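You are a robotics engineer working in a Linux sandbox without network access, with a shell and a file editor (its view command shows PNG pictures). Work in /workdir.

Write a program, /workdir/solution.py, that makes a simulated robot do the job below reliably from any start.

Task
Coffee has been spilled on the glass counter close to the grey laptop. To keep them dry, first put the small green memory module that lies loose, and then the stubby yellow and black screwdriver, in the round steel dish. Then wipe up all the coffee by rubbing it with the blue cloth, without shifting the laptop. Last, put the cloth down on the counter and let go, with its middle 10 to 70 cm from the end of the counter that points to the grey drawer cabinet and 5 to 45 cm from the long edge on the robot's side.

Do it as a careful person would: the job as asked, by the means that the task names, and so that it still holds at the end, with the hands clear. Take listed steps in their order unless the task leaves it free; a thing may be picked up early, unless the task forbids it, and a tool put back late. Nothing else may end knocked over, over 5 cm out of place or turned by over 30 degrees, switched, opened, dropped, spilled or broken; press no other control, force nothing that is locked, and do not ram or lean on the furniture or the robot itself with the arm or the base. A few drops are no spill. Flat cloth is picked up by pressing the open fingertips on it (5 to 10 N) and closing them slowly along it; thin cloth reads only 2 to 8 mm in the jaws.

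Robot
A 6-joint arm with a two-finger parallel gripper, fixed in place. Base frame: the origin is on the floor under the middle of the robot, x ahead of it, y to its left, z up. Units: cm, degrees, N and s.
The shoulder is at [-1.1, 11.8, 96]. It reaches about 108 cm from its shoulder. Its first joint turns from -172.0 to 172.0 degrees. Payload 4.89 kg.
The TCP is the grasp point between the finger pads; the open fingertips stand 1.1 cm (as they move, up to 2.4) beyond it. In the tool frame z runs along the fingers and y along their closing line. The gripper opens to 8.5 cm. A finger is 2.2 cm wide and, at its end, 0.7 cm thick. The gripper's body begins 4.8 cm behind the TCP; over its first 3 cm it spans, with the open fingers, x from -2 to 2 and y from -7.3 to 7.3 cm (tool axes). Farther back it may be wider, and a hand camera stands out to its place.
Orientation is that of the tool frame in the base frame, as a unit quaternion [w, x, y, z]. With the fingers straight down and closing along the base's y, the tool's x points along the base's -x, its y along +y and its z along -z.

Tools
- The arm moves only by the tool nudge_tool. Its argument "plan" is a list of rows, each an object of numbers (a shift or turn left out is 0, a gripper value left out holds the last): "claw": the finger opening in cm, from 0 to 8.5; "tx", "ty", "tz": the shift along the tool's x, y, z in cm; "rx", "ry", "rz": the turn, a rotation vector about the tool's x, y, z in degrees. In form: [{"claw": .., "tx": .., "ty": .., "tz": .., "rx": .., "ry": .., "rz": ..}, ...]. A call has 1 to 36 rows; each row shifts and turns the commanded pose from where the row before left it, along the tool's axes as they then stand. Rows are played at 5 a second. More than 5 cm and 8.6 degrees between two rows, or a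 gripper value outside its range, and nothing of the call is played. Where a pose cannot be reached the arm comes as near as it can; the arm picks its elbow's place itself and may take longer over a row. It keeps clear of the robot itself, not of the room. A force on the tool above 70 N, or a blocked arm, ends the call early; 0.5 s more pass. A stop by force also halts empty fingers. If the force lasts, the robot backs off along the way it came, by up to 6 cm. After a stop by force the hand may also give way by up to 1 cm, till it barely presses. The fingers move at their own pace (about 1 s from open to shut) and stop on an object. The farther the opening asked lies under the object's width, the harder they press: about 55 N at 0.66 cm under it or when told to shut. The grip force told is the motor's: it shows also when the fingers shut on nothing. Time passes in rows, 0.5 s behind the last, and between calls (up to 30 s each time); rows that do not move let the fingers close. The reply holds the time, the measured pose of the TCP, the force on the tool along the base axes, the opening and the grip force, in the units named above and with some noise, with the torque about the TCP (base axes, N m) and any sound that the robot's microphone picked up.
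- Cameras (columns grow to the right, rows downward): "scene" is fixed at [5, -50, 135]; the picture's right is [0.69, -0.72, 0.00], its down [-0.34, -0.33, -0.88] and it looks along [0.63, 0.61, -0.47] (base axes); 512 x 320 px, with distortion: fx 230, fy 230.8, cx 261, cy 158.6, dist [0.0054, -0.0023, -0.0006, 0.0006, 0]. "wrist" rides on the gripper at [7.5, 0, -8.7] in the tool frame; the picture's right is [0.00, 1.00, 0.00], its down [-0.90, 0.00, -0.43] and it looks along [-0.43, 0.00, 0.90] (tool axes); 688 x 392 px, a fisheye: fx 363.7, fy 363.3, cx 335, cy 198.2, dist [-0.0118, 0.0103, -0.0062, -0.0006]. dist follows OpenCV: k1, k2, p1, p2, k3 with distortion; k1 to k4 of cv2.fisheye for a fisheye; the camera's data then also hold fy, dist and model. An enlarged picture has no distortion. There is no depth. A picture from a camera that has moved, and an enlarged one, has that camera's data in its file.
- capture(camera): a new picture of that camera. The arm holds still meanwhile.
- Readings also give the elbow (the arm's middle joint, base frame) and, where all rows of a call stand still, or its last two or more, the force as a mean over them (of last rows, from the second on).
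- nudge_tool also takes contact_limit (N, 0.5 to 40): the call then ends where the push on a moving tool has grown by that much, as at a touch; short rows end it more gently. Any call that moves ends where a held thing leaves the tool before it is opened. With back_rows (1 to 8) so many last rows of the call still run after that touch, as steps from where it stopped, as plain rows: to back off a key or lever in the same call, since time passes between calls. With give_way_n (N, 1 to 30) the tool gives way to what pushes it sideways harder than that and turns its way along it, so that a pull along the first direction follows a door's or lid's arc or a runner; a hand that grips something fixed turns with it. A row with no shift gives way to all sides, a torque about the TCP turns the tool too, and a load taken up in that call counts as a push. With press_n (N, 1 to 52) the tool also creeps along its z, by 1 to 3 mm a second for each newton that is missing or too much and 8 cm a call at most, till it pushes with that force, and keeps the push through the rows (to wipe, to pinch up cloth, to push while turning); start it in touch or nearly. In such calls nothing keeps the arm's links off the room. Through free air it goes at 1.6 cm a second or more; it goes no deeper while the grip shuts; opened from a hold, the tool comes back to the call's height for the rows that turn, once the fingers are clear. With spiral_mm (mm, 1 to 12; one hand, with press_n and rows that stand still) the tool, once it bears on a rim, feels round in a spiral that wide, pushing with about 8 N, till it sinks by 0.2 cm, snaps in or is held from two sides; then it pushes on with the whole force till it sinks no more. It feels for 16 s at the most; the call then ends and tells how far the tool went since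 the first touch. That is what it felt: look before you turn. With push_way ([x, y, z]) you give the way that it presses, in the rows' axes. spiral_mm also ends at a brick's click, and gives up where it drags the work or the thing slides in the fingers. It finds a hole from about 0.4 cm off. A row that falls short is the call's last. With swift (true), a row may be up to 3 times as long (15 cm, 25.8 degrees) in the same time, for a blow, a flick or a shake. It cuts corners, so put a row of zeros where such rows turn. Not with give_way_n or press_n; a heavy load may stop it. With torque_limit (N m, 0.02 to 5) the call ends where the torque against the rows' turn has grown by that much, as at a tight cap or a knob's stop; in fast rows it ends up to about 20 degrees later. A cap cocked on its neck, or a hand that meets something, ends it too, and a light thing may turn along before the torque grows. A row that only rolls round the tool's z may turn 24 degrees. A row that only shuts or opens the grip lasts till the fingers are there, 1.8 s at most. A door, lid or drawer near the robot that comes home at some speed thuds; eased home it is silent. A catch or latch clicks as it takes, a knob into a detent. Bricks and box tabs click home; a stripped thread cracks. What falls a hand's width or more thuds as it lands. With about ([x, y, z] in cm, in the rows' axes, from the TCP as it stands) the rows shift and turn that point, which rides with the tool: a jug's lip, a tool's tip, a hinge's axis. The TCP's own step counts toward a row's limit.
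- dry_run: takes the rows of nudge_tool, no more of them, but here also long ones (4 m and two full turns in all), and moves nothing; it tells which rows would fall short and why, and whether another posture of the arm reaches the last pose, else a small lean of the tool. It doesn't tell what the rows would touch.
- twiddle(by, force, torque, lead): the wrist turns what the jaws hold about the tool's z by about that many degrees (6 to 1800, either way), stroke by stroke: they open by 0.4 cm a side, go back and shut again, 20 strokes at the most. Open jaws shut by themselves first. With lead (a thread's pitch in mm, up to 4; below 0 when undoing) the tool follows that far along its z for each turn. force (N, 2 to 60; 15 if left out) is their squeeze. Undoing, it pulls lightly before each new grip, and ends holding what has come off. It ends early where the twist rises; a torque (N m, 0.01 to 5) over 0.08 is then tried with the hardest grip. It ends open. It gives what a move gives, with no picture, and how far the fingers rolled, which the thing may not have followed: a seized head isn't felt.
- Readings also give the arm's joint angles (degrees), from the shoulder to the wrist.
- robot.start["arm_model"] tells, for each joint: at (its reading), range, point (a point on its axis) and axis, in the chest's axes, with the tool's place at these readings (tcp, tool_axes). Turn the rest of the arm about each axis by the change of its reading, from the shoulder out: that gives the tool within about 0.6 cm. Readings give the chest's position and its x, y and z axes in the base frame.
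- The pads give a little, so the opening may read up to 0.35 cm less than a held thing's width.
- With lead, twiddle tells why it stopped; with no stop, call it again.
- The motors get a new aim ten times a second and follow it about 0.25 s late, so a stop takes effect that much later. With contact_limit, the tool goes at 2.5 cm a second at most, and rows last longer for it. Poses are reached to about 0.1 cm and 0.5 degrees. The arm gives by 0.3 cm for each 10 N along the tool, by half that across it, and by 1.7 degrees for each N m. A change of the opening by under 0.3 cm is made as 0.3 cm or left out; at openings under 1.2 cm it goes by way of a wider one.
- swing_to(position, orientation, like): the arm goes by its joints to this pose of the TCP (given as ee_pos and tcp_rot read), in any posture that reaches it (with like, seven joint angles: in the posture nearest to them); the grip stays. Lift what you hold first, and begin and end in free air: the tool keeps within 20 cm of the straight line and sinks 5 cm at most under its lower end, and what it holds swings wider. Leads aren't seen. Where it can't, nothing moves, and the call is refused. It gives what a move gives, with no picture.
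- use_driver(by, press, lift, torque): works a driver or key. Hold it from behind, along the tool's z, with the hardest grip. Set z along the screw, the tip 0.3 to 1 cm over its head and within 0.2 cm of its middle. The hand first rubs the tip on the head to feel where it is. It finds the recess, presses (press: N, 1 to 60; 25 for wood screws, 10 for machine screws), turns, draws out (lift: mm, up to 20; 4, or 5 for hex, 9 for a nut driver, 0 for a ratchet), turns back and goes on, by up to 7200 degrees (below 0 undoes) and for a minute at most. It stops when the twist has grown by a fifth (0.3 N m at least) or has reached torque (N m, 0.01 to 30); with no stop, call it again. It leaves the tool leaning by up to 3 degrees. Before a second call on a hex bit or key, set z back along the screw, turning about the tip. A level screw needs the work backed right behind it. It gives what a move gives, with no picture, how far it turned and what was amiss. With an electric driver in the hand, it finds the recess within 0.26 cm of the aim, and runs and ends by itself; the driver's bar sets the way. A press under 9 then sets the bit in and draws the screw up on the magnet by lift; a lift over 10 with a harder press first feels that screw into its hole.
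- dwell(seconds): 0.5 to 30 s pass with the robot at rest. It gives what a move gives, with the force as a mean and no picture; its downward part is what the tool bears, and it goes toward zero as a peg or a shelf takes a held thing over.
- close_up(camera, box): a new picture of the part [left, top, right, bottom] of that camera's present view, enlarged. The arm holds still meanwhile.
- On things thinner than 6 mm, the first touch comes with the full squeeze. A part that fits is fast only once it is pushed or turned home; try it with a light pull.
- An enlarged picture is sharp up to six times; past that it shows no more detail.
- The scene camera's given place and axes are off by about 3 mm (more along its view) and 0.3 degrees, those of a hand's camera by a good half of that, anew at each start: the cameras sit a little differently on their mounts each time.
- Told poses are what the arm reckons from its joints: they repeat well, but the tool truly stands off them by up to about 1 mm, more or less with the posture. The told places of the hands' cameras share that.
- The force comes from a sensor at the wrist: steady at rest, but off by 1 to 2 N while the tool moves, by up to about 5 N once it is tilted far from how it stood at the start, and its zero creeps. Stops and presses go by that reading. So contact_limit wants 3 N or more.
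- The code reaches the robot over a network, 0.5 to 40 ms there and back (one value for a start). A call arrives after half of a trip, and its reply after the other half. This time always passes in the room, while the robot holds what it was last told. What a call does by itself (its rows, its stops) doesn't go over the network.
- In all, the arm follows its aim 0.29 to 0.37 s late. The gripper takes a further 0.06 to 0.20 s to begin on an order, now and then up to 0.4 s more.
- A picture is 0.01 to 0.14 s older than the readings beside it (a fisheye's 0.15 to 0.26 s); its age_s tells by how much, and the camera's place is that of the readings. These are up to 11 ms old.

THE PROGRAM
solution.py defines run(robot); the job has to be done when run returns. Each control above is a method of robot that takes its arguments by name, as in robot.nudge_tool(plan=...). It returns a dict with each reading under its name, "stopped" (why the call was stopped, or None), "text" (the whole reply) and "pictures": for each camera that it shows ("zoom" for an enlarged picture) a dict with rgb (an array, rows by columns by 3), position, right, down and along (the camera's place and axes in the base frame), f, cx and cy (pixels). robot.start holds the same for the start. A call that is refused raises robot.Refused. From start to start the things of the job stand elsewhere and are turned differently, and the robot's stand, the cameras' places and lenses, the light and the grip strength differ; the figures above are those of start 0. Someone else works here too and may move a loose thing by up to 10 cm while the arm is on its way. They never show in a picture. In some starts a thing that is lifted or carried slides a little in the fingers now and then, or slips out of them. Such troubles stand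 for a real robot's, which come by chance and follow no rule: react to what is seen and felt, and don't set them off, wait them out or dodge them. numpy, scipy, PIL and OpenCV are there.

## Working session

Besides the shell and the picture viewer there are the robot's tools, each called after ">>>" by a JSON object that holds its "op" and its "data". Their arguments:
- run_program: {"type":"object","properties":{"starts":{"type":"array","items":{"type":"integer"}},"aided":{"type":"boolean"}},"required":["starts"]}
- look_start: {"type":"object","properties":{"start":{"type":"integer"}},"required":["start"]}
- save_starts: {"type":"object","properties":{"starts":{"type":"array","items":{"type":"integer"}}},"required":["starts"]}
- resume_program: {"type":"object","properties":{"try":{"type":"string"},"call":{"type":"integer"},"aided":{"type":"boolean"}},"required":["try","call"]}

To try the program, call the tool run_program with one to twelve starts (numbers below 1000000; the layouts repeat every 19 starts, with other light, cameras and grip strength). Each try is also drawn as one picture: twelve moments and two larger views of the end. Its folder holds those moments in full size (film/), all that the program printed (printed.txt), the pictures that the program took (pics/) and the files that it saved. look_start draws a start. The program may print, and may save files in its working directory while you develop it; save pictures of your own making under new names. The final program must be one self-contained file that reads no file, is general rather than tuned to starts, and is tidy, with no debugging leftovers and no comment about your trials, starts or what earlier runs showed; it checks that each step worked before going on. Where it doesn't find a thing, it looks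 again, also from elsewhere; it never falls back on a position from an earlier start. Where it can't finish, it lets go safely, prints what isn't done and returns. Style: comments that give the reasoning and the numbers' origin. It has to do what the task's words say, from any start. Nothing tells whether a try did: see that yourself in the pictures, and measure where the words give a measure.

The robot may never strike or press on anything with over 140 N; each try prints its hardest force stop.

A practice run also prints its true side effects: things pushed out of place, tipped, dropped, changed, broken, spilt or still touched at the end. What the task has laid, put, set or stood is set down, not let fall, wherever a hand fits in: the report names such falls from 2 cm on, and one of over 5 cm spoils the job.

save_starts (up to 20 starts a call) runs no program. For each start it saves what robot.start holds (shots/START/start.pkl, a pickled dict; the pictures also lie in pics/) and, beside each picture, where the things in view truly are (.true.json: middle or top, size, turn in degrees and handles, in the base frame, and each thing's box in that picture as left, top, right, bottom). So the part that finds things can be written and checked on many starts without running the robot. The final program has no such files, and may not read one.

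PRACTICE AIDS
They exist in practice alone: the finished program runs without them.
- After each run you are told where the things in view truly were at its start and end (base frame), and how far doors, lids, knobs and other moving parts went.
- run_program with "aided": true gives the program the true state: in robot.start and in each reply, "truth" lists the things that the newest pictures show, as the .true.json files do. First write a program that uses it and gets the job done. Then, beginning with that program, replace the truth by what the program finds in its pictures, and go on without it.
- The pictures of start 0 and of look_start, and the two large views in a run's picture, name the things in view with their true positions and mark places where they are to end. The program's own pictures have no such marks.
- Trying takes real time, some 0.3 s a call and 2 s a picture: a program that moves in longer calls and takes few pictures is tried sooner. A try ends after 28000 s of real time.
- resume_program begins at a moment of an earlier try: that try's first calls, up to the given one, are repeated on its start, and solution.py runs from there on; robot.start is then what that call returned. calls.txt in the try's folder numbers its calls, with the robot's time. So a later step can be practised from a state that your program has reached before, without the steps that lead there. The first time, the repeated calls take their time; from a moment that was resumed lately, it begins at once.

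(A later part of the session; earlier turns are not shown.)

>>> {"op": "run_program", "data": {"starts": [0], "aided": true}}

```text
start 0: the program ran to its end; ended at 12 s after 13 calls; force stops 0; side effects: none; picture: runs/003_start0/film.png
truly, at the start (base frame, cm): eight gigabyte memory module middle [61.7, 27.6, 80.2], turned -23.0 degrees; steel parts dish middle [95.8, -12.3, 82.1], turned -141.0 degrees; stubby screwdriver middle [59.0, -5.2, 81.6], turned 77.0 degrees; cleaning cloth middle [74.2, 43.8, 80.1], its own corners [[62.4, 54.5, 80.1], [63.4, 32.7, 80.2], [85.4, 33.6, 80.1], [84.4, 55.3, 80.2]], 100% lying open; left counter top top [75.0, 46.0, 80.0], turned -90.0 degrees; kitchen scale tare button middle [55.8, 61.9, 81.9], slid to -0.0 (shut 0.0, open 0.2)
truly, at the end (base frame, cm): eight gigabyte memory module middle [61.7, 27.6, 80.2], turned -23.0 degrees; steel parts dish middle [95.8, -12.3, 82.1], turned -141.0 degrees; stubby screwdriver middle [59.0, -5.2, 81.6], turned 77.0 degrees; cleaning cloth middle [74.2, 43.8, 80.1], its own corners [[62.4, 54.5, 80.1], [63.4, 32.7, 80.2], [85.4, 33.6, 80.1], [84.4, 55.3, 80.2]], 100% lying open; left counter top top [75.0, 46.0, 80.0], turned -90.0 degrees; eject pin middle [54.8, 33.2, 80.0], turned -55.0 degrees
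truly, parts that move: kitchen scale tare button slides from 0 (shut) to 2 (open) mm: -0 at the start, -0 to -0 on the way, -0 at the end; laptop lid turns from 0 (shut) to 135 (open) degrees: -0 at the start, -0 to -0 on the way, -0 at the end
'])
time: 1.6
ee_pos: [54.99, 29.99, 120.05]
tcp_rot: [-0.086, -0.001, 0.996, -0.001]
ft_force: [-0.6, 0.1, -0.4]
torque: [-0.01, -0.09, -0.03]
gripper_width: 8.53
grasp_force: 0.0
joint angles: [16.8, 15.6, 0.0, 61.7, 67.8, 87.2, 16.4]
elbow: [16.69, 4.02, 136.9]
joints allow a turn about the tool's z of: [150.0, -190.0]
chest position: [-0.0, -0.02, 95.99]
chest axes: [[1.0, -0.0001, 0.0], [0.0001, 1.0, 0.0], [0.0, 0.0, 1.0]]
cap 0.77
{'stopped': None, 'text': 'would fall short: row 1 (row 1: joint 3 at its end (1 is at the shoulder); short by 30.1 cm and 0.0 degrees; no clear posture reaches the last pose from here)', 'would fall short': 'row 1 (row 1: joint 3 at its end (1 is at the shoulder); short by 30.1 cm and 0.0 degrees; no clear posture reaches the last pose from here)', 'truth': [{'name': 'eight gigabyte memory module', 'centre': [61.7, 27.6, 80.2], 'size': [6.8, 3.0, 0.4], 'yaw': -23.0, 'tilt': 0, 'foot_top_z': [80.0, 80.4]}, {'name': 'steel parts dish', 'centre': [95.8, -12.3, 82.1], 'size': [15.0, 14.6, 4.2], 'yaw': -141.0, 'tilt': 0, 'foot_top_z': [80.0, 84.2]}, {'name': 'stubby screwdriver', 'centre': [59.0, -5.2, 81.6], 'size': [9.5, 3.6, 3.3], 'yaw': 77.0, 'tilt': 0, 'foot_top_z': [80.0, 83.3], 'handles': [[58.4, -7.7, 81.6]]}, {'name': 'cleaning cloth', 'centre': [74.2, 43.8, 80.1], 'corners': [[85.4, 33.6, 80.1], [84.4, 55.3, 80.2], [62.4, 54.5, 80.1], [63.4, 32.7, 80.2]], 'top_z': 80.2, 'own_corners': [[62.4, 54.5, 80.1], [63.4, 32.7, 80.2], [85.4, 33.6, 80.1], [84.4, 55.3, 80.2]], 'lies_open': 1.0}, {'name':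 'left counter top', 'top': [75.0, 46.0, 80.0], 'size': [68.0, 44.0], 'yaw': -90.0}], 'pictures': {}}
go [ 55.   0. 120.] 7 -> [54.95, 0.02, 119.93] None [] 1.04
cap 0.69
go [ 55. -25. 120.] 6 -> [55.08, -24.9, 119.88] None [] 1.45
cap 0.72
go [ 70.   5. 115.] 8 -> [69.97, 4.81, 114.99] None [] 1.44
cap 0.64
2.48 times; it has an f, cx and cy of its own
{'position': array([ 65.78,   4.85, 125.76]), 'right': array([ 7.0e-04,  1.0e+00, -3.6e-03]), 'down': array([ 9.958e-01, -3.000e-04,  9.170e-02]), 'along': array([ 0.0917, -0.0037, -0.9958]), 'f': 900.6, 'cx': 374.0, 'cy': 481.5, 'age_s': 0.173, 'rgb': (688, 688, 3)}
go [ 60.  55. 125.] 12 -> [62.85, 40.47, 122.22] None [] 1.14
cap 0.66
{'position': array([  5., -50., 135.]), 'right': array([ 0.6947, -0.7193,  0.    ]), 'down': array([-0.3388, -0.3272, -0.8821]), 'along': array([ 0.6345,  0.6128, -0.471 ]), 'f': 736.9, 'cx': 195.3, 'cy': 91.6, 'age_s': 0.092, 'rgb': (320, 512, 3)}
```

```bash
cd /workdir; ls -R runs/003_start0; cat runs/003_start0/calls.txt; head -20 runs/003_start0/printed.txt
```

```text
runs/003_start0:
calls.txt
film
film.png
out.pkl
pics
printed.txt
solution.py

runs/003_start0/film:
00_0s.png
01_0s.png
02_6s.png
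03_6s.png
04_6s.png
05_6s.png
06_12s.png
07_12s.png
08_12s.png
09_12s.png
10_12s.png
11_12s.png

runs/003_start0/pics:
000_scene.json
000_scene.png
000_wrist.json
000_wrist.png
002_wrist.json
002_wrist.png
005_wrist.json
005_wrist.png
008_wrist.json
008_wrist.png
010_wrist.json
010_wrist.png
011_zoom.json
011_zoom.png
014_wrist.json
014_wrist.png
015_zoom.json
015_zoom.png
1 1.6 s nudge_tool
2 1.6 s capture
3 1.6 s dry_run
4 3.8 s nudge_tool
5 3.8 s capture
6 6.5 s nudge_tool
7 6.5 s capture
8 9.5 s nudge_tool
9 9.5 s capture
10 9.6 s close_up
11 12.0 s nudge_tool
12 12.0 s capture
13 12.0 s close_up
dict_keys(['stopped', 'text', 'time', 'ee_pos', 'tcp_rot', 'ft_force', 'torque', 'gripper_width', 'grasp_force', 'joint angles', 'elbow', 'chest position', 'chest axes', 'truth', 'pictures', 'arm_model'])
go [ 55.  30. 120.] 5 -> [54.99, 29.99, 120.05] None [] 0.8
dict_keys(['stopped', 'text', 'time', 'ee_pos', 'tcp_rot', 'ft_force', 'torque', 'gripper_width', 'grasp_force', 'joint angles', 'elbow', "joints allow a turn about the tool's z of", 'chest position', 'chest axes', 'truth', 'pictures'])
time: 1.6
ee_pos: [54.99, 29.99, 120.05]
tcp_rot: [-0.086, -0.001, 0.996, -0.001]
ft_force: [-0.6, 0.1, -0.4]
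torque: [-0.01, -0.09, -0.03]
gripper_width: 8.53
grasp_force: 0.0
joint angles: [16.8, 15.6, 0.0, 61.7, 67.8, 87.2, 16.4]
elbow: [16.69, 4.02, 136.9]
joints allow a turn about the tool's z of: [150.0, -190.0]
chest position: [-0.0, -0.02, 95.99]
chest axes: [[1.0, -0.0001, 0.0], [0.0001, 1.0, 0.0], [0.0, 0.0, 1.0]]
cap 0.77
{'stopped': None, 'text': 'would fall short: row 1 (row 1: joint 3 at its end (1 is at the shoulder); short by 30.1 cm and 0.0 degrees; no clear posture reaches the last pose from here)', 'would fall short': 'row 1 (row 1: joint 3 at its end (1 is at the shoulder); short by 30.1 cm and 0.0 degrees; no clear posture reaches the last pose from here)', 'truth': [{'name': 'eight gigabyte memory module', 'centre': [61.7, 27.6, 80.2], 'size': [6.8, 3.0, 0.4], 'yaw': -23.0, 'tilt': 0, 'foot_top_z': [80.0, 80.4]}, {'name': 'steel parts dish', 'centre': [95.8, -12.3, 82.1], 'size': [15.0, 14.6, 4.2], 'yaw': -141.0, 'tilt': 0, 'foot_top_z': [80.0, 84.2]}, {'name': 'stubby screwdriver', 'centre': [59.0, -5.2, 81.6], 'size': [9.5, 3.6, 3.3], 'yaw': 77.0, 'tilt': 0, 'foot_top_z': [80.0, 83.3], 'handles': [[58.4, -7.7, 81.6]]}, {'name': 'cleaning cloth', 'centre': [74.2, 43.8, 80.1], 'corners': [[85.4, 33.6, 80.1], [84.4, 55.3, 80.2], [62.4, 54.5, 80.1], [63.4, 32.7, 80.2]], 'top_z': 80.2, 'own_corners': [[62.4, 54.5, 80.1], [63.4, 32.7, 80.2], [85.4, 33.6, 80.1], [84.4, 55.3, 80.2]], 'lies_open': 1.0}, {'name': 'left counter top', 'top': [75.0, 46.0, 80.0], 'size': [68.0, 44.0], 'yaw': -90.0}], 'pictures': {}}
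go [ 55.   0. 120.] 7 -> [54.95, 0.02, 119.93] None [] 1.04
cap 0.69
go [ 55. -25. 120.] 6 -> [55.08, -24.9, 119.88] None [] 1.45
```

View /workdir/runs/003_start0/film.png

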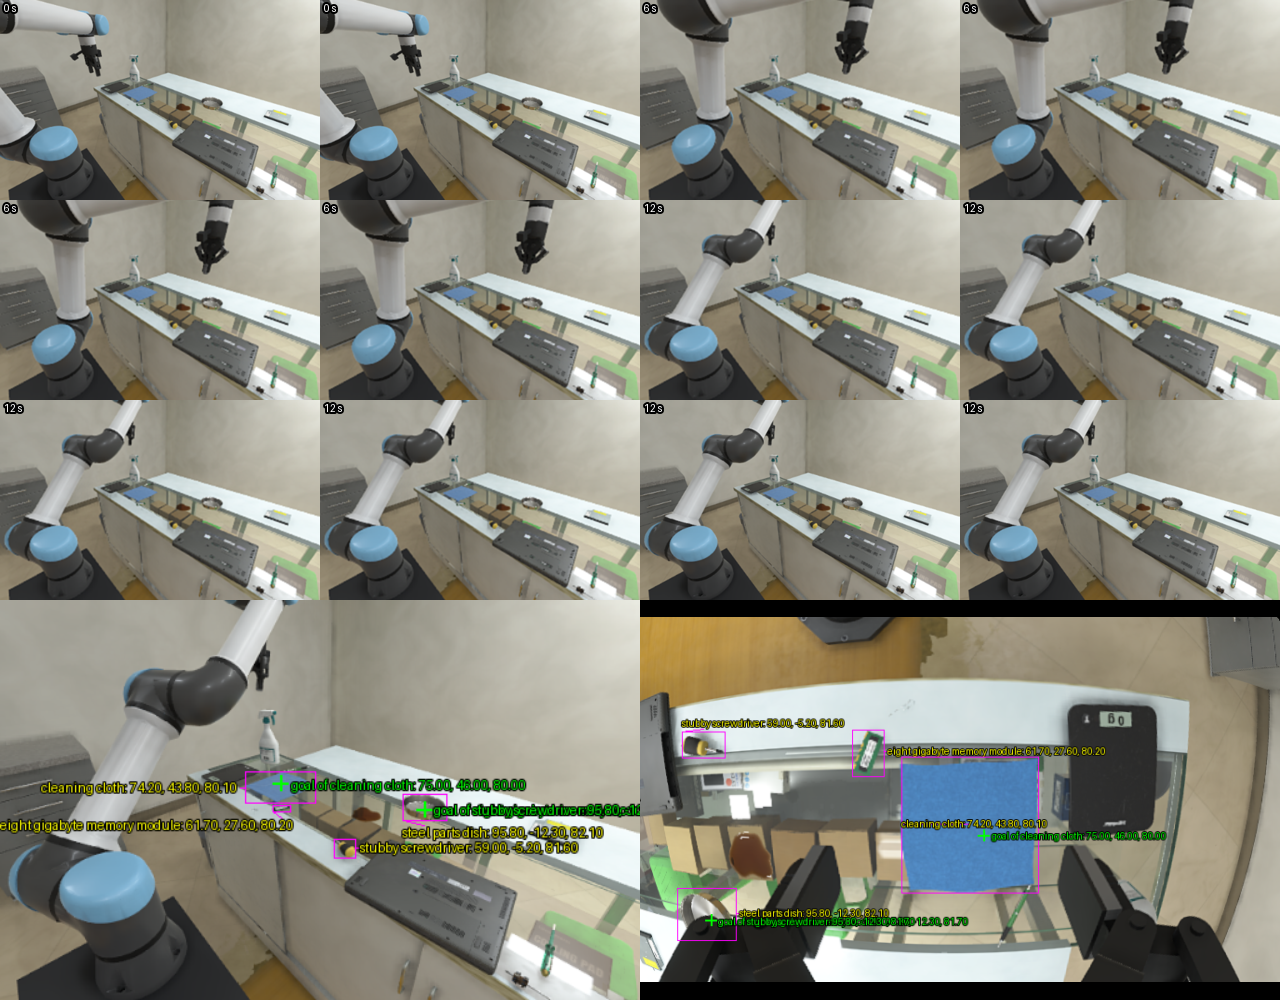

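```bash
cd /workdir; python3 -c "
import cv2, numpy as np
p='runs/003_start0/pics/'
ims=[cv2.imread(p+n+'_wrist.png') for n in ('002','005','008','010')]
cv2.imwrite('tmp/m.png',np.vstack([np.hstack(ims[:2]),np.hstack(ims[2:])]))
"
```

```text
(no output)
```

View /workdir/tmp/m.png

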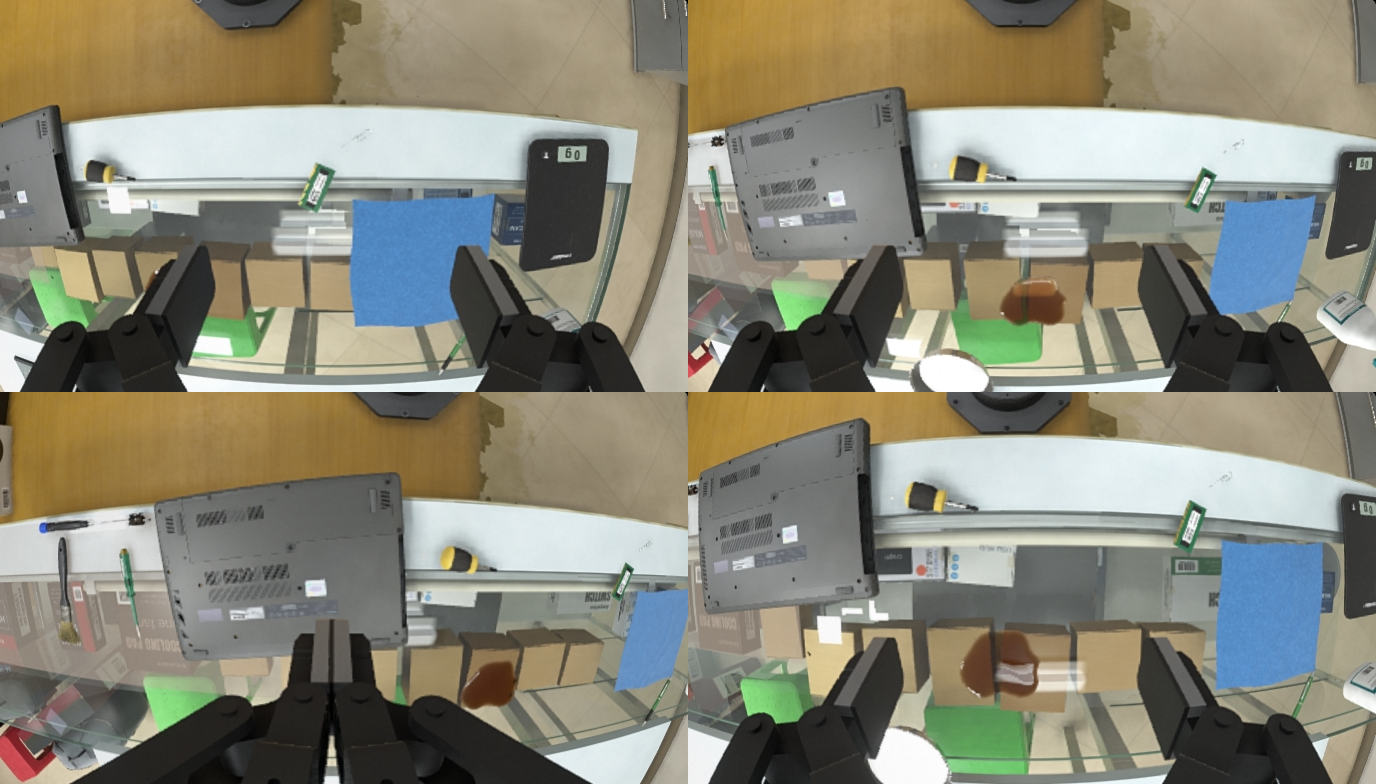

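View /workdir/runs/003_start0/pics/011_zoom.png

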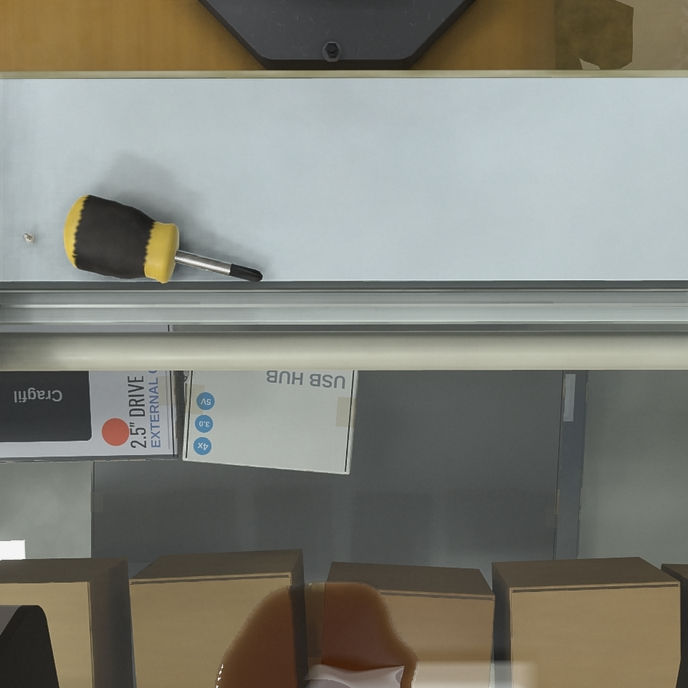

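View /workdir/runs/003_start0/pics/015_zoom.png

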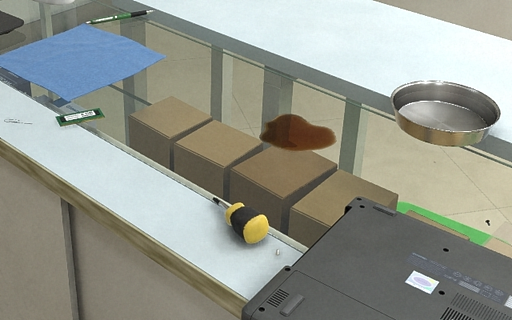

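```bash
cd /workdir; mkdir -p dev; cat > dev/base.py <<'EOF'
import numpy as np, pickle, time, cv2
from scipy.spatial.transform import Rotation as Rot

DOWN=Rot.from_quat([0,1,0,0])
def rot_of(r):
    w,x,y,z=r['tcp_rot']; return Rot.from_quat([x,y,z,w])
def pose(yaw=0,pitch=0,roll=0):
    return Rot.from_euler('z',yaw,degrees=True)*DOWN*Rot.from_euler('y',-pitch,degrees=True)*Rot.from_euler('x',roll,degrees=True)

def project(pic,P):
    P=np.asarray(P,float); d=P-np.asarray(pic['position'])
    x,y,z=d@np.asarray(pic['right']),d@np.asarray(pic['down']),d@np.asarray(pic['along'])
    k=pic.get('dist')
    if pic.get('model')=='fisheye':
        r=np.hypot(x,y)+1e-9; t=np.arctan2(r,z); t2=t*t
        s=t*(1+t2*(k[0]+t2*(k[1]+t2*(k[2]+t2*k[3]))))/r
        u,v=x*s,y*s
        bad=t>1.3
    else:
        bad=z<1; z=np.maximum(z,1); u,v=x/z,y/z
        if k is not None:
            r2=u*u+v*v; bad=bad|(r2>4); g=1+r2*(k[0]+r2*(k[1]+r2*k[4]))
            u,v=u*g+2*k[2]*u*v+k[3]*(r2+2*u*u),v*g+k[2]*(r2+2*v*v)+2*k[3]*u*v
    out=np.stack([pic['f']*u+pic['cx'],pic.get('fy',pic['f'])*v+pic['cy']],-1)
    out[bad]=-1e4
    return out
def ortho(pic,x0,x1,y0,y1,z,res,off=0.0):
    X,Y=np.meshgrid(np.arange(x0,x1,res),np.arange(y0,y1,res),indexing='ij')
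    uv=project(pic,np.stack([X,Y,np.full_like(X,z)],-1)).astype(np.float32)-off
    return cv2.remap(np.ascontiguousarray(pic['rgb']),uv[...,0],uv[...,1],cv2.INTER_LINEAR)

class A:
    def __init__(s,robot): s.r=robot; s.last=robot.start; s.out=[]
    def rows(s,p0,R0,p,R,claw=None,step=4.5):
        rv=(R0.inv()*R).as_rotvec(degrees=True)
        n=int(max(1,np.ceil(np.linalg.norm(p-p0)/step),np.ceil(np.linalg.norm(rv)/8)))
        rows=[]
        for i in range(n):
            Ri=R0*Rot.from_rotvec(rv*i/n,degrees=True)
            t=Ri.inv().apply((p-p0)/n)
            row=dict(zip(('tx','ty','tz','rx','ry','rz'),map(float,[*t,*(rv/n)])))
            if claw is not None: row['claw']=claw
            rows.append(row)
        return rows
    def go(s,p,R=None,claw=None,step=4.5,still=1,**kw):
        p0=np.array(s.last['ee_pos']); R0=rot_of(s.last); p=np.array(p,float)
        if R is None: R=R0
        rows=s.rows(p0,R0,p,R,claw,step)+[dict(tx=0.0)]*still
        return s.play(rows,'go %s'%np.round(p,2),**kw)
    def play(s,rows,name='',**kw):
        for i in range(0,len(rows),36):
            s.last=r=s.r.nudge_tool(plan=rows[i:i+36],**kw)
            if r['stopped']: break
        s.show(name); return r
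    def show(s,name):
        r=s.last
        print('%6.1f'%r['time'],name,'->',r['ee_pos'],'F',r['ft_force'],'w',r['gripper_width'],r['grasp_force'],r['stopped'] or '',r.get('sound',''))
    def cap(s,name,cam='wrist'):
        r=s.r.capture(camera=cam); s.out.append((name,r)); return r['pictures'][cam]
    def zoom(s,name,box,cam='wrist'):
        r=s.r.close_up(camera=cam,box=[int(b) for b in box]); s.out.append((name,r)); return r['pictures']['zoom']
    def save(s): pickle.dump(s.out,open('out.pkl','wb'))
def truth(r,key):
    for t in r['truth']:
        if key in t['name']: return t
EOF
cat > dev/e1.py <<'EOF'
def run(robot):
    a=A(robot)
    for y in (60,40,20,0,-20,-40):
        for x,pitch in ((57,-15),(72,0)):
            a.go([x,y,113],pose(0,pitch),8.5)
            a.cap('w')
            a.zoom('z',[190,0,480,290])
    a.go([72,18,100],pose(0,0),8.5,still=0)
    for i in range(3): a.play([dict(tx=0)],'still')
    for w in (8.5,7,6,5,4,3,2,0):
        a.go([72,18,84],pose(0,0),w,still=5)
        r=a.go([72,18,80],None,step=0.2,still=0,contact_limit=4)
        if w==8.5: print(r['text'])
        a.play([dict(tx=0)]*3,'still')
        if w==8.5:
            a.play([dict(tz=.3)]+[dict(tx=0)]*3,'press')
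            a.play([dict(tx=0)]*3,'still')
            a.play([dict(tx=0)]*3,'still')
            a.play([dict(tz=.3)]+[dict(tx=0)]*3,'press')
            a.play([dict(tz=-.3)]+[dict(tx=0)]*3,'unpress')
        a.go([72,18,84])
    a.go([72,18,100])
    a.save()
EOF
cat dev/base.py dev/e1.py > solution.py
```

```text
(no output)
```

>>> {"op": "run_program", "data": {"starts": [0], "aided": true}}

```text
start 0: the program ran to its end; ended at 95 s after 78 calls; force stops 0; side effects: none; picture: runs/004_start0/film.png
truly, at the start (base frame, cm): eight gigabyte memory module middle [61.7, 27.6, 80.2], turned -23.0 degrees; steel parts dish middle [95.8, -12.3, 82.1], turned -141.0 degrees; stubby screwdriver middle [59.0, -5.2, 81.6], turned 77.0 degrees; cleaning cloth middle [74.2, 43.8, 80.1], its own corners [[62.4, 54.5, 80.1], [63.4, 32.7, 80.2], [85.4, 33.6, 80.1], [84.4, 55.3, 80.2]], 100% lying open; left counter top top [75.0, 46.0, 80.0], turned -90.0 degrees; kitchen scale tare button middle [55.8, 61.9, 81.9], slid to -0.0 (shut 0.0, open 0.2)
truly, at the end (base frame, cm): eight gigabyte memory module middle [61.7, 27.6, 80.2], turned -23.0 degrees; steel parts dish middle [95.8, -12.3, 82.1], turned -141.0 degrees; stubby screwdriver middle [59.0, -5.2, 81.6], turned 77.0 degrees; cleaning cloth middle [74.2, 43.8, 80.1], its own corners [[62.4, 54.5, 80.1], [63.4, 32.7, 80.2], [85.4, 33.6, 80.1], [84.4, 55.3, 80.2]], 100% lying open; left counter top top [75.0, 46.0, 80.0], turned -90.0 degrees; eject pin middle [54.8, 33.2, 80.0], turned -55.0 degrees; adapter box middle [83.0, 19.0, 65.5], turned -88.0 degrees; adapter box middle [84.9, 6.8, 65.5], turned -93.0 degrees; adapter box middle [83.5, 31.0, 65.5], turned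 -92.0 degrees; hub box middle [66.6, -2.2, 62.7], turned -95.0 degrees; adapter box middle [83.9, -5.2, 65.5], turned -87.0 degrees; pen middle [91.0, 52.0, 80.5], turned -20.0 degrees
truly, parts that move: kitchen scale tare button slides from 0 (shut) to 2 (open) mm: -0 at the start, -0 to -0 on the way, -0 at the end; spray bottle trigger turns from 0 (shut) to 20 (open) degrees: -0 at the start, -0 to -0 on the way, -0 at the end; laptop lid turns from 0 (shut) to 135 (open) degrees: -0 at the start, -0 to -0 on the way, -0 at the end; cooling fan turns from 0 (shut) to 360 (open) degrees: -0 at the start, -0 to -0 on the way, -0 at the end
] F [0.4, -0.1, 0.3] w 6.03 0.1  
  59.2 go [72. 18. 84.] -> [71.97, 18.0, 83.94] F [-0.1, 0.3, -0.7] w 6.03 0.0  
  61.0 go [72. 18. 84.] -> [71.98, 18.01, 84.06] F [0.1, 0.1, -0.3] w 5.04 0.1  
  64.0 go [72. 18. 80.] -> [72.04, 17.96, 82.09] F [-0.2, 0.0, 0.1] w 5.04 0.5 stopped in row 12: the force on the tool changed by as much as was asked; the commanded pose now lies on the row's line, as far along as the tool got 
  65.2 still -> [72.05, 17.95, 82.09] F [0.0, -0.3, 0.0] w 5.04 0.1  
  66.2 go [72. 18. 84.] -> [71.94, 18.02, 83.97] F [0.7, 0.2, -0.7] w 5.04 0.1  
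  68.0 go [72. 18. 84.] -> [72.0, 17.98, 84.06] F [0.0, -0.1, -0.4] w 4.05 0.1  
  70.8 go [72. 18. 80.] -> [71.97, 17.96, 82.22] F [0.2, 0.5, 0.2] w 4.05 0.1 stopped in row 11: the force on the tool changed by as much as was asked; the commanded pose now lies on the row's line, as far along as the tool got 
  72.0 still -> [71.98, 17.97, 82.23] F [0.4, 0.4, 0.3] w 4.05 0.1  
  73.0 go [72. 18. 84.] -> [72.04, 18.06, 84.03] F [0.5, 0.5, -0.7] w 4.05 0.0  
  74.7 go [72. 18. 84.] -> [72.01, 17.97, 84.02] F [0.3, 0.2, -0.3] w 3.04 0.1  
  77.4 go [72. 18. 80.] -> [71.99, 17.99, 82.34] F [0.5, 0.5, 0.4] w 3.04 0.1 stopped in row 11: the force on the tool changed by as much as was asked; the commanded pose now lies on the row's line, as far along as the tool got 
  78.6 still -> [71.99, 17.98, 82.35] F [0.7, 0.2, 0.5] w 3.04 0.1  
  79.6 go [72. 18. 84.] -> [71.98, 17.97, 84.02] F [0.1, 0.2, -0.6] w 3.04 0.1  
  81.4 go [72. 18. 84.] -> [72.04, 18.05, 84.01] F [0.1, 0.0, -0.2] w 2.04 0.0  
  84.1 go [72. 18. 80.] -> [72.01, 18.04, 82.4] F [0.3, 0.2, 0.8] w 2.04 0.0 stopped in row 11: the force on the tool changed by as much as was asked; the commanded pose now lies on the row's line, as far along as the tool got 
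  85.3 still -> [72.01, 18.05, 82.4] F [0.3, 0.3, 0.8] w 2.04 0.1  
  86.3 go [72. 18. 84.] -> [72.01, 17.9, 84.0] F [0.5, 0.2, -0.6] w 2.04 0.0  
  88.1 go [72. 18. 84.] -> [72.01, 18.06, 84.0] F [0.7, -0.3, -0.4] w 0.0 40.4  
  90.8 go [72. 18. 80.] -> [71.99, 18.05, 82.37] F [-0.1, 0.0, 0.2] w 0.0 40.7 stopped in row 11: the force on the tool changed by as much as was asked; the commanded pose now lies on the row's line, as far along as the tool got 
  92.0 still -> [71.99, 18.05, 82.37] F [0.3, 0.0, 0.1] w 0.0 40.4  
  93.0 go [72. 18. 84.] -> [72.06, 17.99, 83.94] F [0.2, -0.1, -0.5] w 0.0 40.5  
  94.6 go [ 72.  18. 100.] -> [71.88, 17.97, 100.04] F [0.4, 0.3, -0.4] w 0.0 40.5
```

```bash
cd /workdir; head -62 runs/004_start0/printed.txt | cut -c1-150; cat > dev/mos.py <<'EOF'
exec(open('dev/base.py').read())
out=pickle.load(open('runs/004_start0/out.pkl','rb'))
res=0.08
best=None
for n,r in out:
    if n!='z': continue
    p=r['pictures']['zoom']
    o=ortho(p,45,110,-60,90,80,res)
    X,Y=np.meshgrid(np.arange(45,110,res),np.arange(-60,90,res),indexing='ij')
    d=np.hypot(X-p['position'][0]-6,Y-p['position'][1]); d[o.sum(-1)==0]=1e9
    if best is None: best=d; M=o
    else:
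        m=d<best; M[m]=o[m]; best[m]=d[m]
M=np.ascontiguousarray(M[...,::-1])
for x in range(50,110,10): cv2.putText(M,str(x),(0,int((x-45)/res)),0,.5,(0,0,255),1)
for y in range(-50,90,10): cv2.putText(M,'|'+str(y),(int((y+60)/res),12),0,.5,(0,0,255),1)
cv2.imwrite('tmp/m.png',M)
EOF
python3 dev/mos.py
```

```text
   2.5 go [ 57.  60. 113.] -> [55.86, 58.69, 112.71] F [-0.8, 0.4, 0.0] w 8.53 0.0  
   3.3 go [ 72.  60. 113.] -> [56.71, 58.56, 112.71] F [-1.0, 0.3, 1.0] w 8.53 0.0  
   5.3 go [ 57.  40. 113.] -> [56.9, 39.95, 113.01] F [-1.0, 0.4, 0.0] w 8.53 0.0  
   6.9 go [ 72.  40. 113.] -> [72.1, 40.1, 112.87] F [-0.4, 0.0, -0.4] w 8.53 0.0  
   9.0 go [ 57.  20. 113.] -> [56.98, 19.88, 112.94] F [-1.4, 1.3, 0.4] w 8.53 0.0  
  10.6 go [ 72.  20. 113.] -> [72.05, 20.12, 112.95] F [0.0, 0.1, 0.3] w 8.53 0.1  
  12.7 go [ 57.   0. 113.] -> [56.93, 0.04, 112.84] F [-0.9, 1.2, 0.1] w 8.53 0.0  
  14.3 go [ 72.   0. 113.] -> [72.01, -0.02, 113.05] F [0.1, 0.1, 0.1] w 8.53 0.1  
  16.4 go [ 57. -20. 113.] -> [56.83, -19.93, 113.06] F [-0.2, 0.4, 0.2] w 8.53 0.0  
  18.1 go [ 72. -20. 113.] -> [72.05, -20.01, 112.95] F [-0.2, 0.1, -0.4] w 8.53 0.0  
  20.1 go [ 57. -40. 113.] -> [57.03, -40.09, 112.98] F [-0.6, 0.7, 0.0] w 8.53 0.1  
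  21.8 go [ 72. -40. 113.] -> [71.99, -39.88, 112.94] F [-0.1, -0.2, -0.1] w 8.53 0.0  
  26.1 go [ 72.  18. 100.] -> [72.11, 17.93, 100.06] F [0.2, 0.0, -0.3] w 8.53 0.1  
  27.7 still -> [72.02, 18.0, 100.08] F [-0.1, 0.0, -0.3] w 8.53 0.1  
  28.5 still -> [72.02, 17.99, 100.08] F [0.1, -0.3, -0.5] w 8.53 0.1  
  29.3 still -> [72.02, 18.0, 100.08] F [0.0, -0.1, -0.4] w 8.53 0.0  
  31.7 go [72. 18. 84.] -> [72.07, 17.96, 84.01] F [0.0, -0.2, 0.2] w 8.53 0.0  
  35.7 go [72. 18. 80.] -> [72.05, 17.97, 81.07] F [0.1, -0.1, 0.5] w 8.53 0.3 stopped in row 17: the force on the tool changed by as much as was aske
time: 35.7
ee_pos: [72.05, 17.97, 81.07]
tcp_rot: [0.0, 0.003, 1.0, -0.001]
ft_force: [0.1, -0.1, 0.5]
torque: [0.0, 0.04, 0.0]
gripper_width: 8.53
grasp_force: 0.3
joint angles: [4.0, 38.1, 0.0, 89.9, 128.0, 90.1, 4.3]
elbow: [32.1, 2.52, 129.4]
joints allow a turn about the tool's z of: [170.0, -180.0]
chest position: [-0.0, -0.02, 95.99]
chest axes: [[1.0, 0.0, 0.0], [0.0, 1.0, 0.0], [0.0, 0.0, 1.0]]
stopped in row 17: the force on the tool changed by as much as was asked; the commanded pose now lies on the row's line, as far along as the tool got
  36.9 still -> [72.05, 17.98, 81.08] F [0.1, -0.3, 0.5] w 8.53 0.1  
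  38.3 press -> [72.05, 18.0, 81.05] F [-1.1, 0.2, 6.0] w 8.55 0.8  
  39.5 still -> [72.05, 18.0, 81.05] F [-1.1, 0.2, 6.0] w 8.55 1.3  
  40.7 still -> [72.05, 18.0, 81.05] F [-1.1, 0.3, 6.1] w 8.55 0.6  
  42.1 press -> [72.05, 17.98, 81.05] F [-0.8, 0.8, 12.1] w 8.55 2.0  
  43.5 unpress -> [72.05, 18.0, 81.05] F [-1.5, 0.1, 6.6] w 8.55 0.6  
  44.5 go [72. 18. 84.] -> [71.94, 17.92, 83.72] F [0.0, 0.5, -0.4] w 8.53 0.0  
  46.3 go [72. 18. 84.] -> [72.05, 18.0, 83.95] F [0.3, -0.4, -0.3] w 7.04 0.0  
  49.8 go [72. 18. 80.] -> [72.03, 18.02, 81.58] F [0.1, 0.1, 0.8] w 7.04 0.0 stopped in row 15: the force on the tool changed by as much as was asked
  51.0 still -> [72.03, 18.02, 81.59] F [-0.3, 0.0, 0.6] w 7.04 0.0  
  52.0 go [72. 18. 84.] -> [72.02, 18.02, 83.99] F [0.2, 0.1, -0.5] w 7.04 0.0  
  53.8 go [72. 18. 84.] -> [71.94, 17.96, 83.97] F [-0.2, 0.3, 0.0] w 6.03 0.0  
  57.0 go [72. 18. 80.] -> [72.0, 18.02, 81.89] F [0.0, 0.2, 0.5] w 6.03 0.1 stopped in row 14: the force on the tool changed by as much as was asked;
  58.2 still -> [72.01, 18.01, 81.89] F [0.4, -0.1, 0.3] w 6.03 0.1  
  59.2 go [72. 18. 84.] -> [71.97, 18.0, 83.94] F [-0.1, 0.3, -0.7] w 6.03 0.0  
  61.0 go [72. 18. 84.] -> [71.98, 18.01, 84.06] F [0.1, 0.1, -0.3] w 5.04 0.1  
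  64.0 go [72. 18. 80.] -> [72.04, 17.96, 82.09] F [-0.2, 0.0, 0.1] w 5.04 0.5 stopped in row 12: the force on the tool changed by as much as was aske
  65.2 still -> [72.05, 17.95, 82.09] F [0.0, -0.3, 0.0] w 5.04 0.1  
  66.2 go [72. 18. 84.] -> [71.94, 18.02, 83.97] F [0.7, 0.2, -0.7] w 5.04 0.1  
  68.0 go [72. 18. 84.] -> [72.0, 17.98, 84.06] F [0.0, -0.1, -0.4] w 4.05 0.1  
  70.8 go [72. 18. 80.] -> [71.97, 17.96, 82.22] F [0.2, 0.5, 0.2] w 4.05 0.1 stopped in row 11: the force on the tool changed by as much as was asked
  72.0 still -> [71.98, 17.97, 82.23] F [0.4, 0.4, 0.3] w 4.05 0.1  
  73.0 go [72. 18. 84.] -> [72.04, 18.06, 84.03] F [0.5, 0.5, -0.7] w 4.05 0.0  
  74.7 go [72. 18. 84.] -> [72.01, 17.97, 84.02] F [0.3, 0.2, -0.3] w 3.04 0.1  
  77.4 go [72. 18. 80.] -> [71.99, 17.99, 82.34] F [0.5, 0.5, 0.4] w 3.04 0.1 stopped in row 11: the force on the tool changed by as much as was asked
  78.6 still -> [71.99, 17.98, 82.35] F [0.7, 0.2, 0.5] w 3.04 0.1  
  79.6 go [72. 18. 84.] -> [71.98, 17.97, 84.02] F [0.1, 0.2, -0.6] w 3.04 0.1  
  81.4 go [72. 18. 84.] -> [72.04, 18.05, 84.01] F [0.1, 0.0, -0.2] w 2.04 0.0  
  84.1 go [72. 18. 80.] -> [72.01, 18.04, 82.4] F [0.3, 0.2, 0.8] w 2.04 0.0 stopped in row 11: the force on the tool changed by as much as was asked;
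  85.3 still -> [72.01, 18.05, 82.4] F [0.3, 0.3, 0.8] w 2.04 0.1  
  86.3 go [72. 18. 84.] -> [72.01, 17.9, 84.0] F [0.5, 0.2, -0.6] w 2.04 0.0  
```

View /workdir/tmp/m.png

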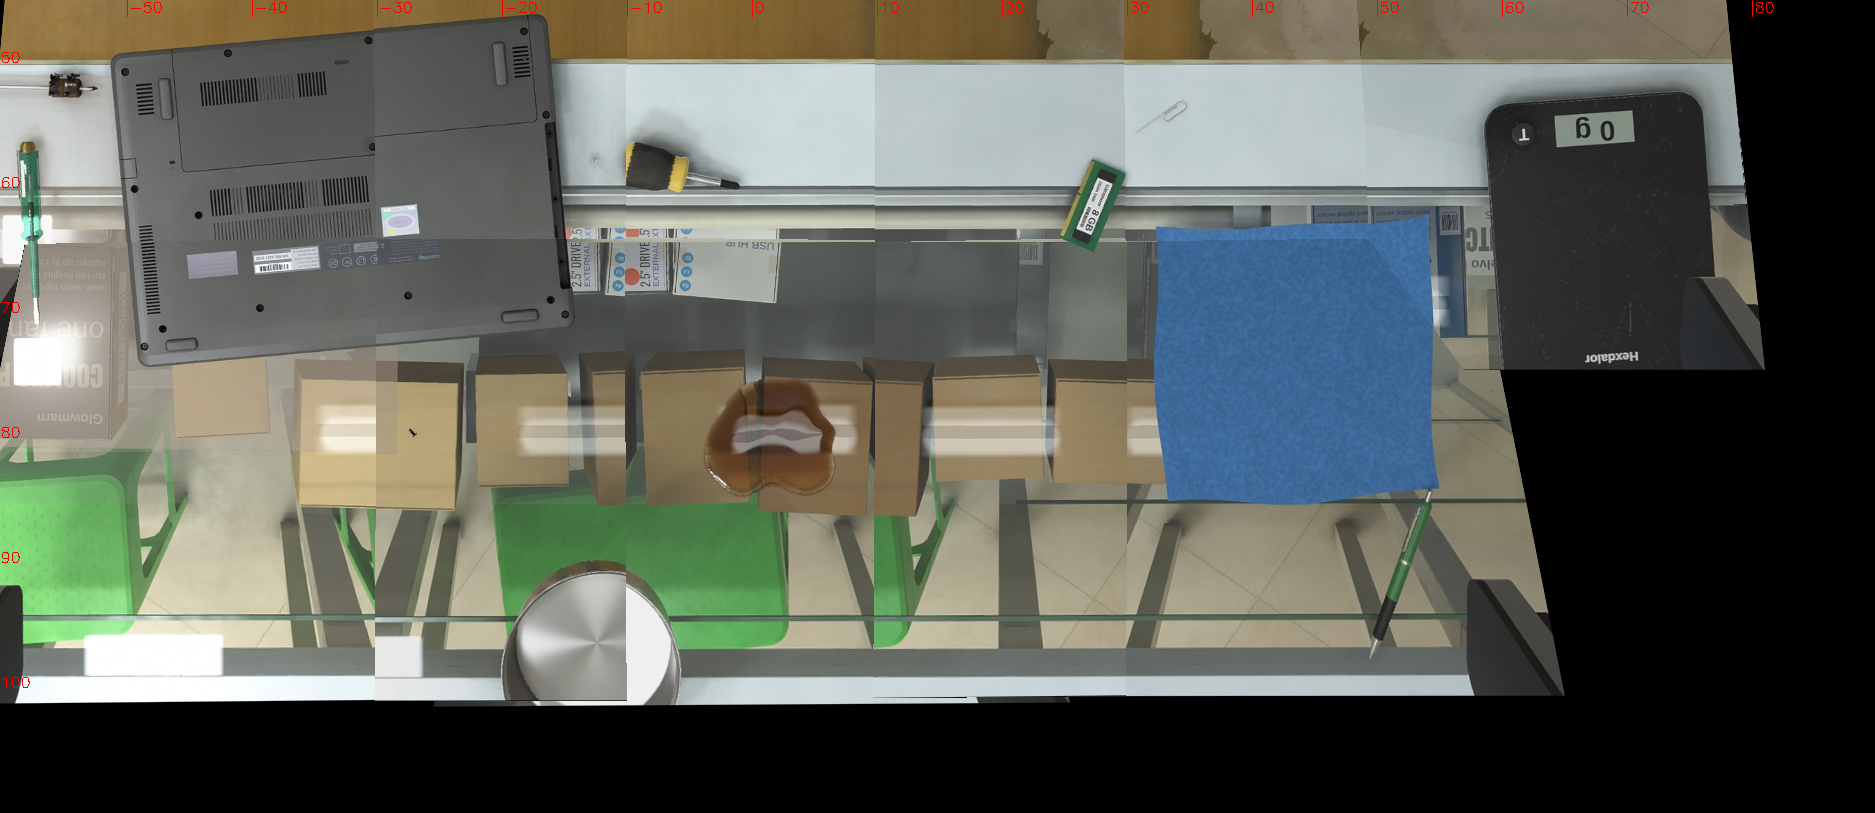

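```bash
cd /workdir; cat >> dev/base.py <<'EOF'
def tip(w): return float(np.interp(w,[0,2,3,4,5,6,7,8.5],[2.37,2.40,2.34,2.22,2.09,1.89,1.58,1.06]))
def szoom(a,name,P,half):
    pic=a.r.start['pictures']['scene']; c=project(pic,np.array([P],float))[0]
    h=half*pic['f']/np.linalg.norm(np.array(P)-pic['position'])
    return a.zoom(name,[max(0,c[0]-1.6*h),max(0,c[1]-h),min(512,c[0]+1.6*h),min(320,c[1]+h)],'scene')
EOF
cat > dev/e2.py <<'EOF'
def run(robot):
    a=A(robot)
    c=np.array(truth(robot.start,'cloth')['centre'])
    a.go([c[0],c[1],95],pose(0,0),8.5); a.cap('w')
    a.go([c[0],c[1],82.5],pose(0,0),8.5)
    a.go([c[0],c[1],80.5],None,step=0.2,still=0,contact_limit=4)
    a.play([dict(tx=0)]*5,'press',press_n=7)
    ws=np.linspace(8.5,0,26)
    rows=[dict(claw=float(w1),tz=-(tip(w1)-tip(w0))) for w0,w1 in zip(ws[:-1],ws[1:])]+[dict(tx=0)]*4
    r=a.play(rows,'pinch',press_n=7); print(r['text'])
    szoom(a,'s',c,18); a.cap('w')
    a.go([c[0],c[1],88],step=1.5); szoom(a,'s',c+[0,0,5],18); a.cap('w')
    r=a.go([c[0],c[1],100],step=1.5); szoom(a,'s',c+[0,0,8],18); r=robot.capture(camera='wrist'); print(truth(r,'cloth'))
    a.go([80,16,100],step=2.5,still=4);szoom(a,'s',[80,8,85],18)
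    a.go([80,16,85],step=1.5);szoom(a,'s',[80,8,82],18)
    a.go([80,16,81],None,step=0.2,still=0,contact_limit=4)
    a.play([dict(tx=0)]*5,'press',press_n=7);szoom(a,'s',[80,8,82],18); a.cap('w')
    a.play([dict(ty=-1.0)]*22,'wipe',press_n=7);szoom(a,'s',[80,3,82],18); a.cap('w')
    a.play([dict(ty=1.0)]*28,'wipe',press_n=7);szoom(a,'s',[80,3,82],18); a.cap('w')
    szoom(a,'s',[80,1,80],9)
    a.save()
EOF
cat dev/base.py dev/e2.py > solution.py
cat > dev/mont.py <<'EOF'
import sys,cv2,glob,numpy as np
# usage: mont.py out cols width files...
out,cols,w=sys.argv[1],int(sys.argv[2]),int(sys.argv[3]); fs=sys.argv[4:]
ims=[cv2.imread(f) for f in fs]
h=max(int(im.shape[0]*w/im.shape[1]) for im in ims)
T=[]
for f,im in zip(fs,ims):
    im=cv2.resize(im,(w,int(im.shape[0]*w/im.shape[1])),interpolation=cv2.INTER_AREA if im.shape[1]>w else cv2.INTER_CUBIC)
    t=np.zeros((h,w,3),np.uint8); t[:im.shape[0]]=im
    p=f.split('/'); cv2.putText(t,(p[1][4:]+' ' if p[0]=='runs' else '')+p[-1][:-4],(3,14),0,.45,(0,0,255),1); T.append(t)
while len(T)%cols: T.append(np.zeros_like(T[0]))
cv2.imwrite(out,np.vstack([np.hstack(T[i:i+cols]) for i in range(0,len(T),cols)]))
EOF
```

```text
(no output)
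```

>>> {"op": "run_program", "data": {"starts": [0], "aided": true}}

```text
start 0: the program ran to its end; ended at 43 s after 29 calls; force stops 0; side effects: cloth is still touched; picture: runs/005_start0/film.png
truly, at the start (base frame, cm): eight gigabyte memory module middle [61.7, 27.6, 80.2], turned -23.0 degrees; steel parts dish middle [95.8, -12.3, 82.1], turned -141.0 degrees; stubby screwdriver middle [59.0, -5.2, 81.6], turned 77.0 degrees; cleaning cloth middle [74.2, 43.8, 80.1], its own corners [[62.4, 54.5, 80.1], [63.4, 32.7, 80.2], [85.4, 33.6, 80.1], [84.4, 55.3, 80.2]], 100% lying open; left counter top top [75.0, 46.0, 80.0], turned -90.0 degrees; kitchen scale tare button middle [55.8, 61.9, 81.9], slid to -0.0 (shut 0.0, open 0.2)
truly, at the end (base frame, cm): eight gigabyte memory module middle [61.7, 27.6, 80.2], turned -23.0 degrees; steel parts dish middle [95.8, -12.3, 82.1], turned -141.0 degrees; stubby screwdriver middle [59.0, -5.2, 81.6], turned 77.0 degrees; cleaning cloth middle [79.9, 20.9, 80.9], its own corners [[77.6, 24.1, 80.1], [74.4, 18.8, 80.1], [89.0, 13.2, 80.1], [83.8, 22.6, 80.1]], 38% lying open; left counter top top [75.0, 46.0, 80.0], turned -90.0 degrees; adapter box middle [83.0, 19.0, 65.5], turned -88.0 degrees; adapter box middle [83.5, 31.0, 65.5], turned -92.0 degrees; adapter box middle [84.9, 6.8, 65.5], turned -93.0 degrees; pen middle [91.0, 52.0, 80.5], turned -20.0 degrees; adapter box middle [83.9, -5.2, 65.5], turned -87.0 degrees; hub box middle [66.6, -2.2, 62.7], turned -95.0 degrees; mouse box middle [72.0, 52.0, 63.2], turned -88.0 degrees; adapter box middle [83.3, -17.6, 65.5], turned -89.0 degrees
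truly, parts that move: kitchen scale tare button slides from 0 (shut) to 2 (open) mm: -0 at the start, -0 to -0 on the way, -0 at the end; spray bottle trigger turns from 0 (shut) to 20 (open) degrees: -0 at the start, -0 to -0 on the way, -0 at the end; far left sliding door slides from 0 (shut) to 500 (open) mm: 0 at the start, 0 to 0 on the way, 0 at the end; laptop lid turns from 0 (shut) to 135 (open) degrees: -0 at the start, -0 to -0 on the way, -0 at the end
   2.8 go [74.2 43.8 95. ] -> [74.23, 43.82, 94.93] F [-0.5, 0.2, 0.0] w 8.53 0.1  
   4.2 go [74.2 43.8 82.5] -> [74.23, 43.81, 82.59] F [0.2, 0.1, 0.5] w 8.53 0.1  
   6.8 go [74.2 43.8 80.5] -> [74.2, 43.81, 81.2] F [-0.1, -0.6, 1.3] w 8.53 0.5 stopped in row 10: the force on the tool changed by as much as was asked; the commanded pose now lies on the row's line, as far along as the tool got 
   8.4 press -> [74.21, 43.8, 81.18] F [0.5, 0.5, 5.8] w 8.55 0.6  
  15.4 pinch -> [74.22, 43.84, 82.5] F [1.5, 0.3, 7.0] w 0.28 55.2  
time: 15.4
ee_pos: [74.22, 43.84, 82.5]
tcp_rot: [0.004, 0.001, 1.0, -0.001]
ft_force: [1.5, 0.3, 7.0]
mean force: [1.7, 0.17, 7.06]
torque: [-0.03, 0.05, -0.04]
gripper_width: 0.28
grasp_force: 55.2
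joint angles: [23.3, 52.6, 0.0, 60.2, 113.1, 90.3, 23.4]
elbow: [36.71, 13.99, 121.8]
joints allow a turn about the tool's z of: [150.0, -190.0]
chest position: [-0.01, -0.03, 95.99]
chest axes: [[1.0, 0.0, 0.0001], [0.0, 1.0, 0.0001], [-0.0001, -0.0001, 1.0]]
  17.0 go [74.2 43.8 88. ] -> [74.18, 43.78, 87.58] F [0.0, -0.4, -0.6] w 0.28 54.1  
  19.7 go [ 74.2  43.8 100. ] -> [74.26, 43.74, 99.98] F [0.1, 0.1, -0.7] w 0.28 55.5  
{'name': 'cleaning cloth', 'centre': [74.2, 44.5, 94.0], 'corners': [[83.5, 43.2, 92.2], [76.1, 50.3, 92.6], [67.1, 45.6, 92.7], [67.8, 39.2, 88.4]], 'top_z': 99.3, 'own_corners': [[70.0, 48.1, 87.7], [67.8, 39.2, 88.4], [83.0, 43.1, 89.5], [74.8, 48.4, 87.4]], 'lies_open': 0.25}
  23.6 go [ 80.  16. 100.] -> [80.06, 16.04, 99.93] F [0.3, 0.5, -0.3] w 0.28 54.3  
  26.4 go [80. 16. 85.] -> [79.98, 16.09, 85.02] F [0.4, 0.1, -0.2] w 0.28 54.9  
  29.8 go [80. 16. 81.] -> [80.01, 16.06, 82.89] F [0.0, -0.1, 1.8] w 0.28 54.6 stopped in row 14: the force on the tool changed by as much as was asked; the commanded pose now lies on the row's line, as far along as the tool got 
  31.4 press -> [80.04, 16.03, 82.8] F [-0.3, -0.1, 6.5] w 0.28 54.8  
  36.4 wipe -> [80.03, -5.86, 82.81] F [-0.6, 3.3, 6.3] w 0.28 54.8  
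  42.7 wipe -> [80.09, 21.82, 82.79] F [0.3, -3.6, 8.1] w 0.28 54.8
```

```bash
cd /workdir; python3 dev/mont.py tmp/m.png 3 620 $(ls runs/005_start0/pics/*.png | tail -n +3)
```

```text
(no output)
```

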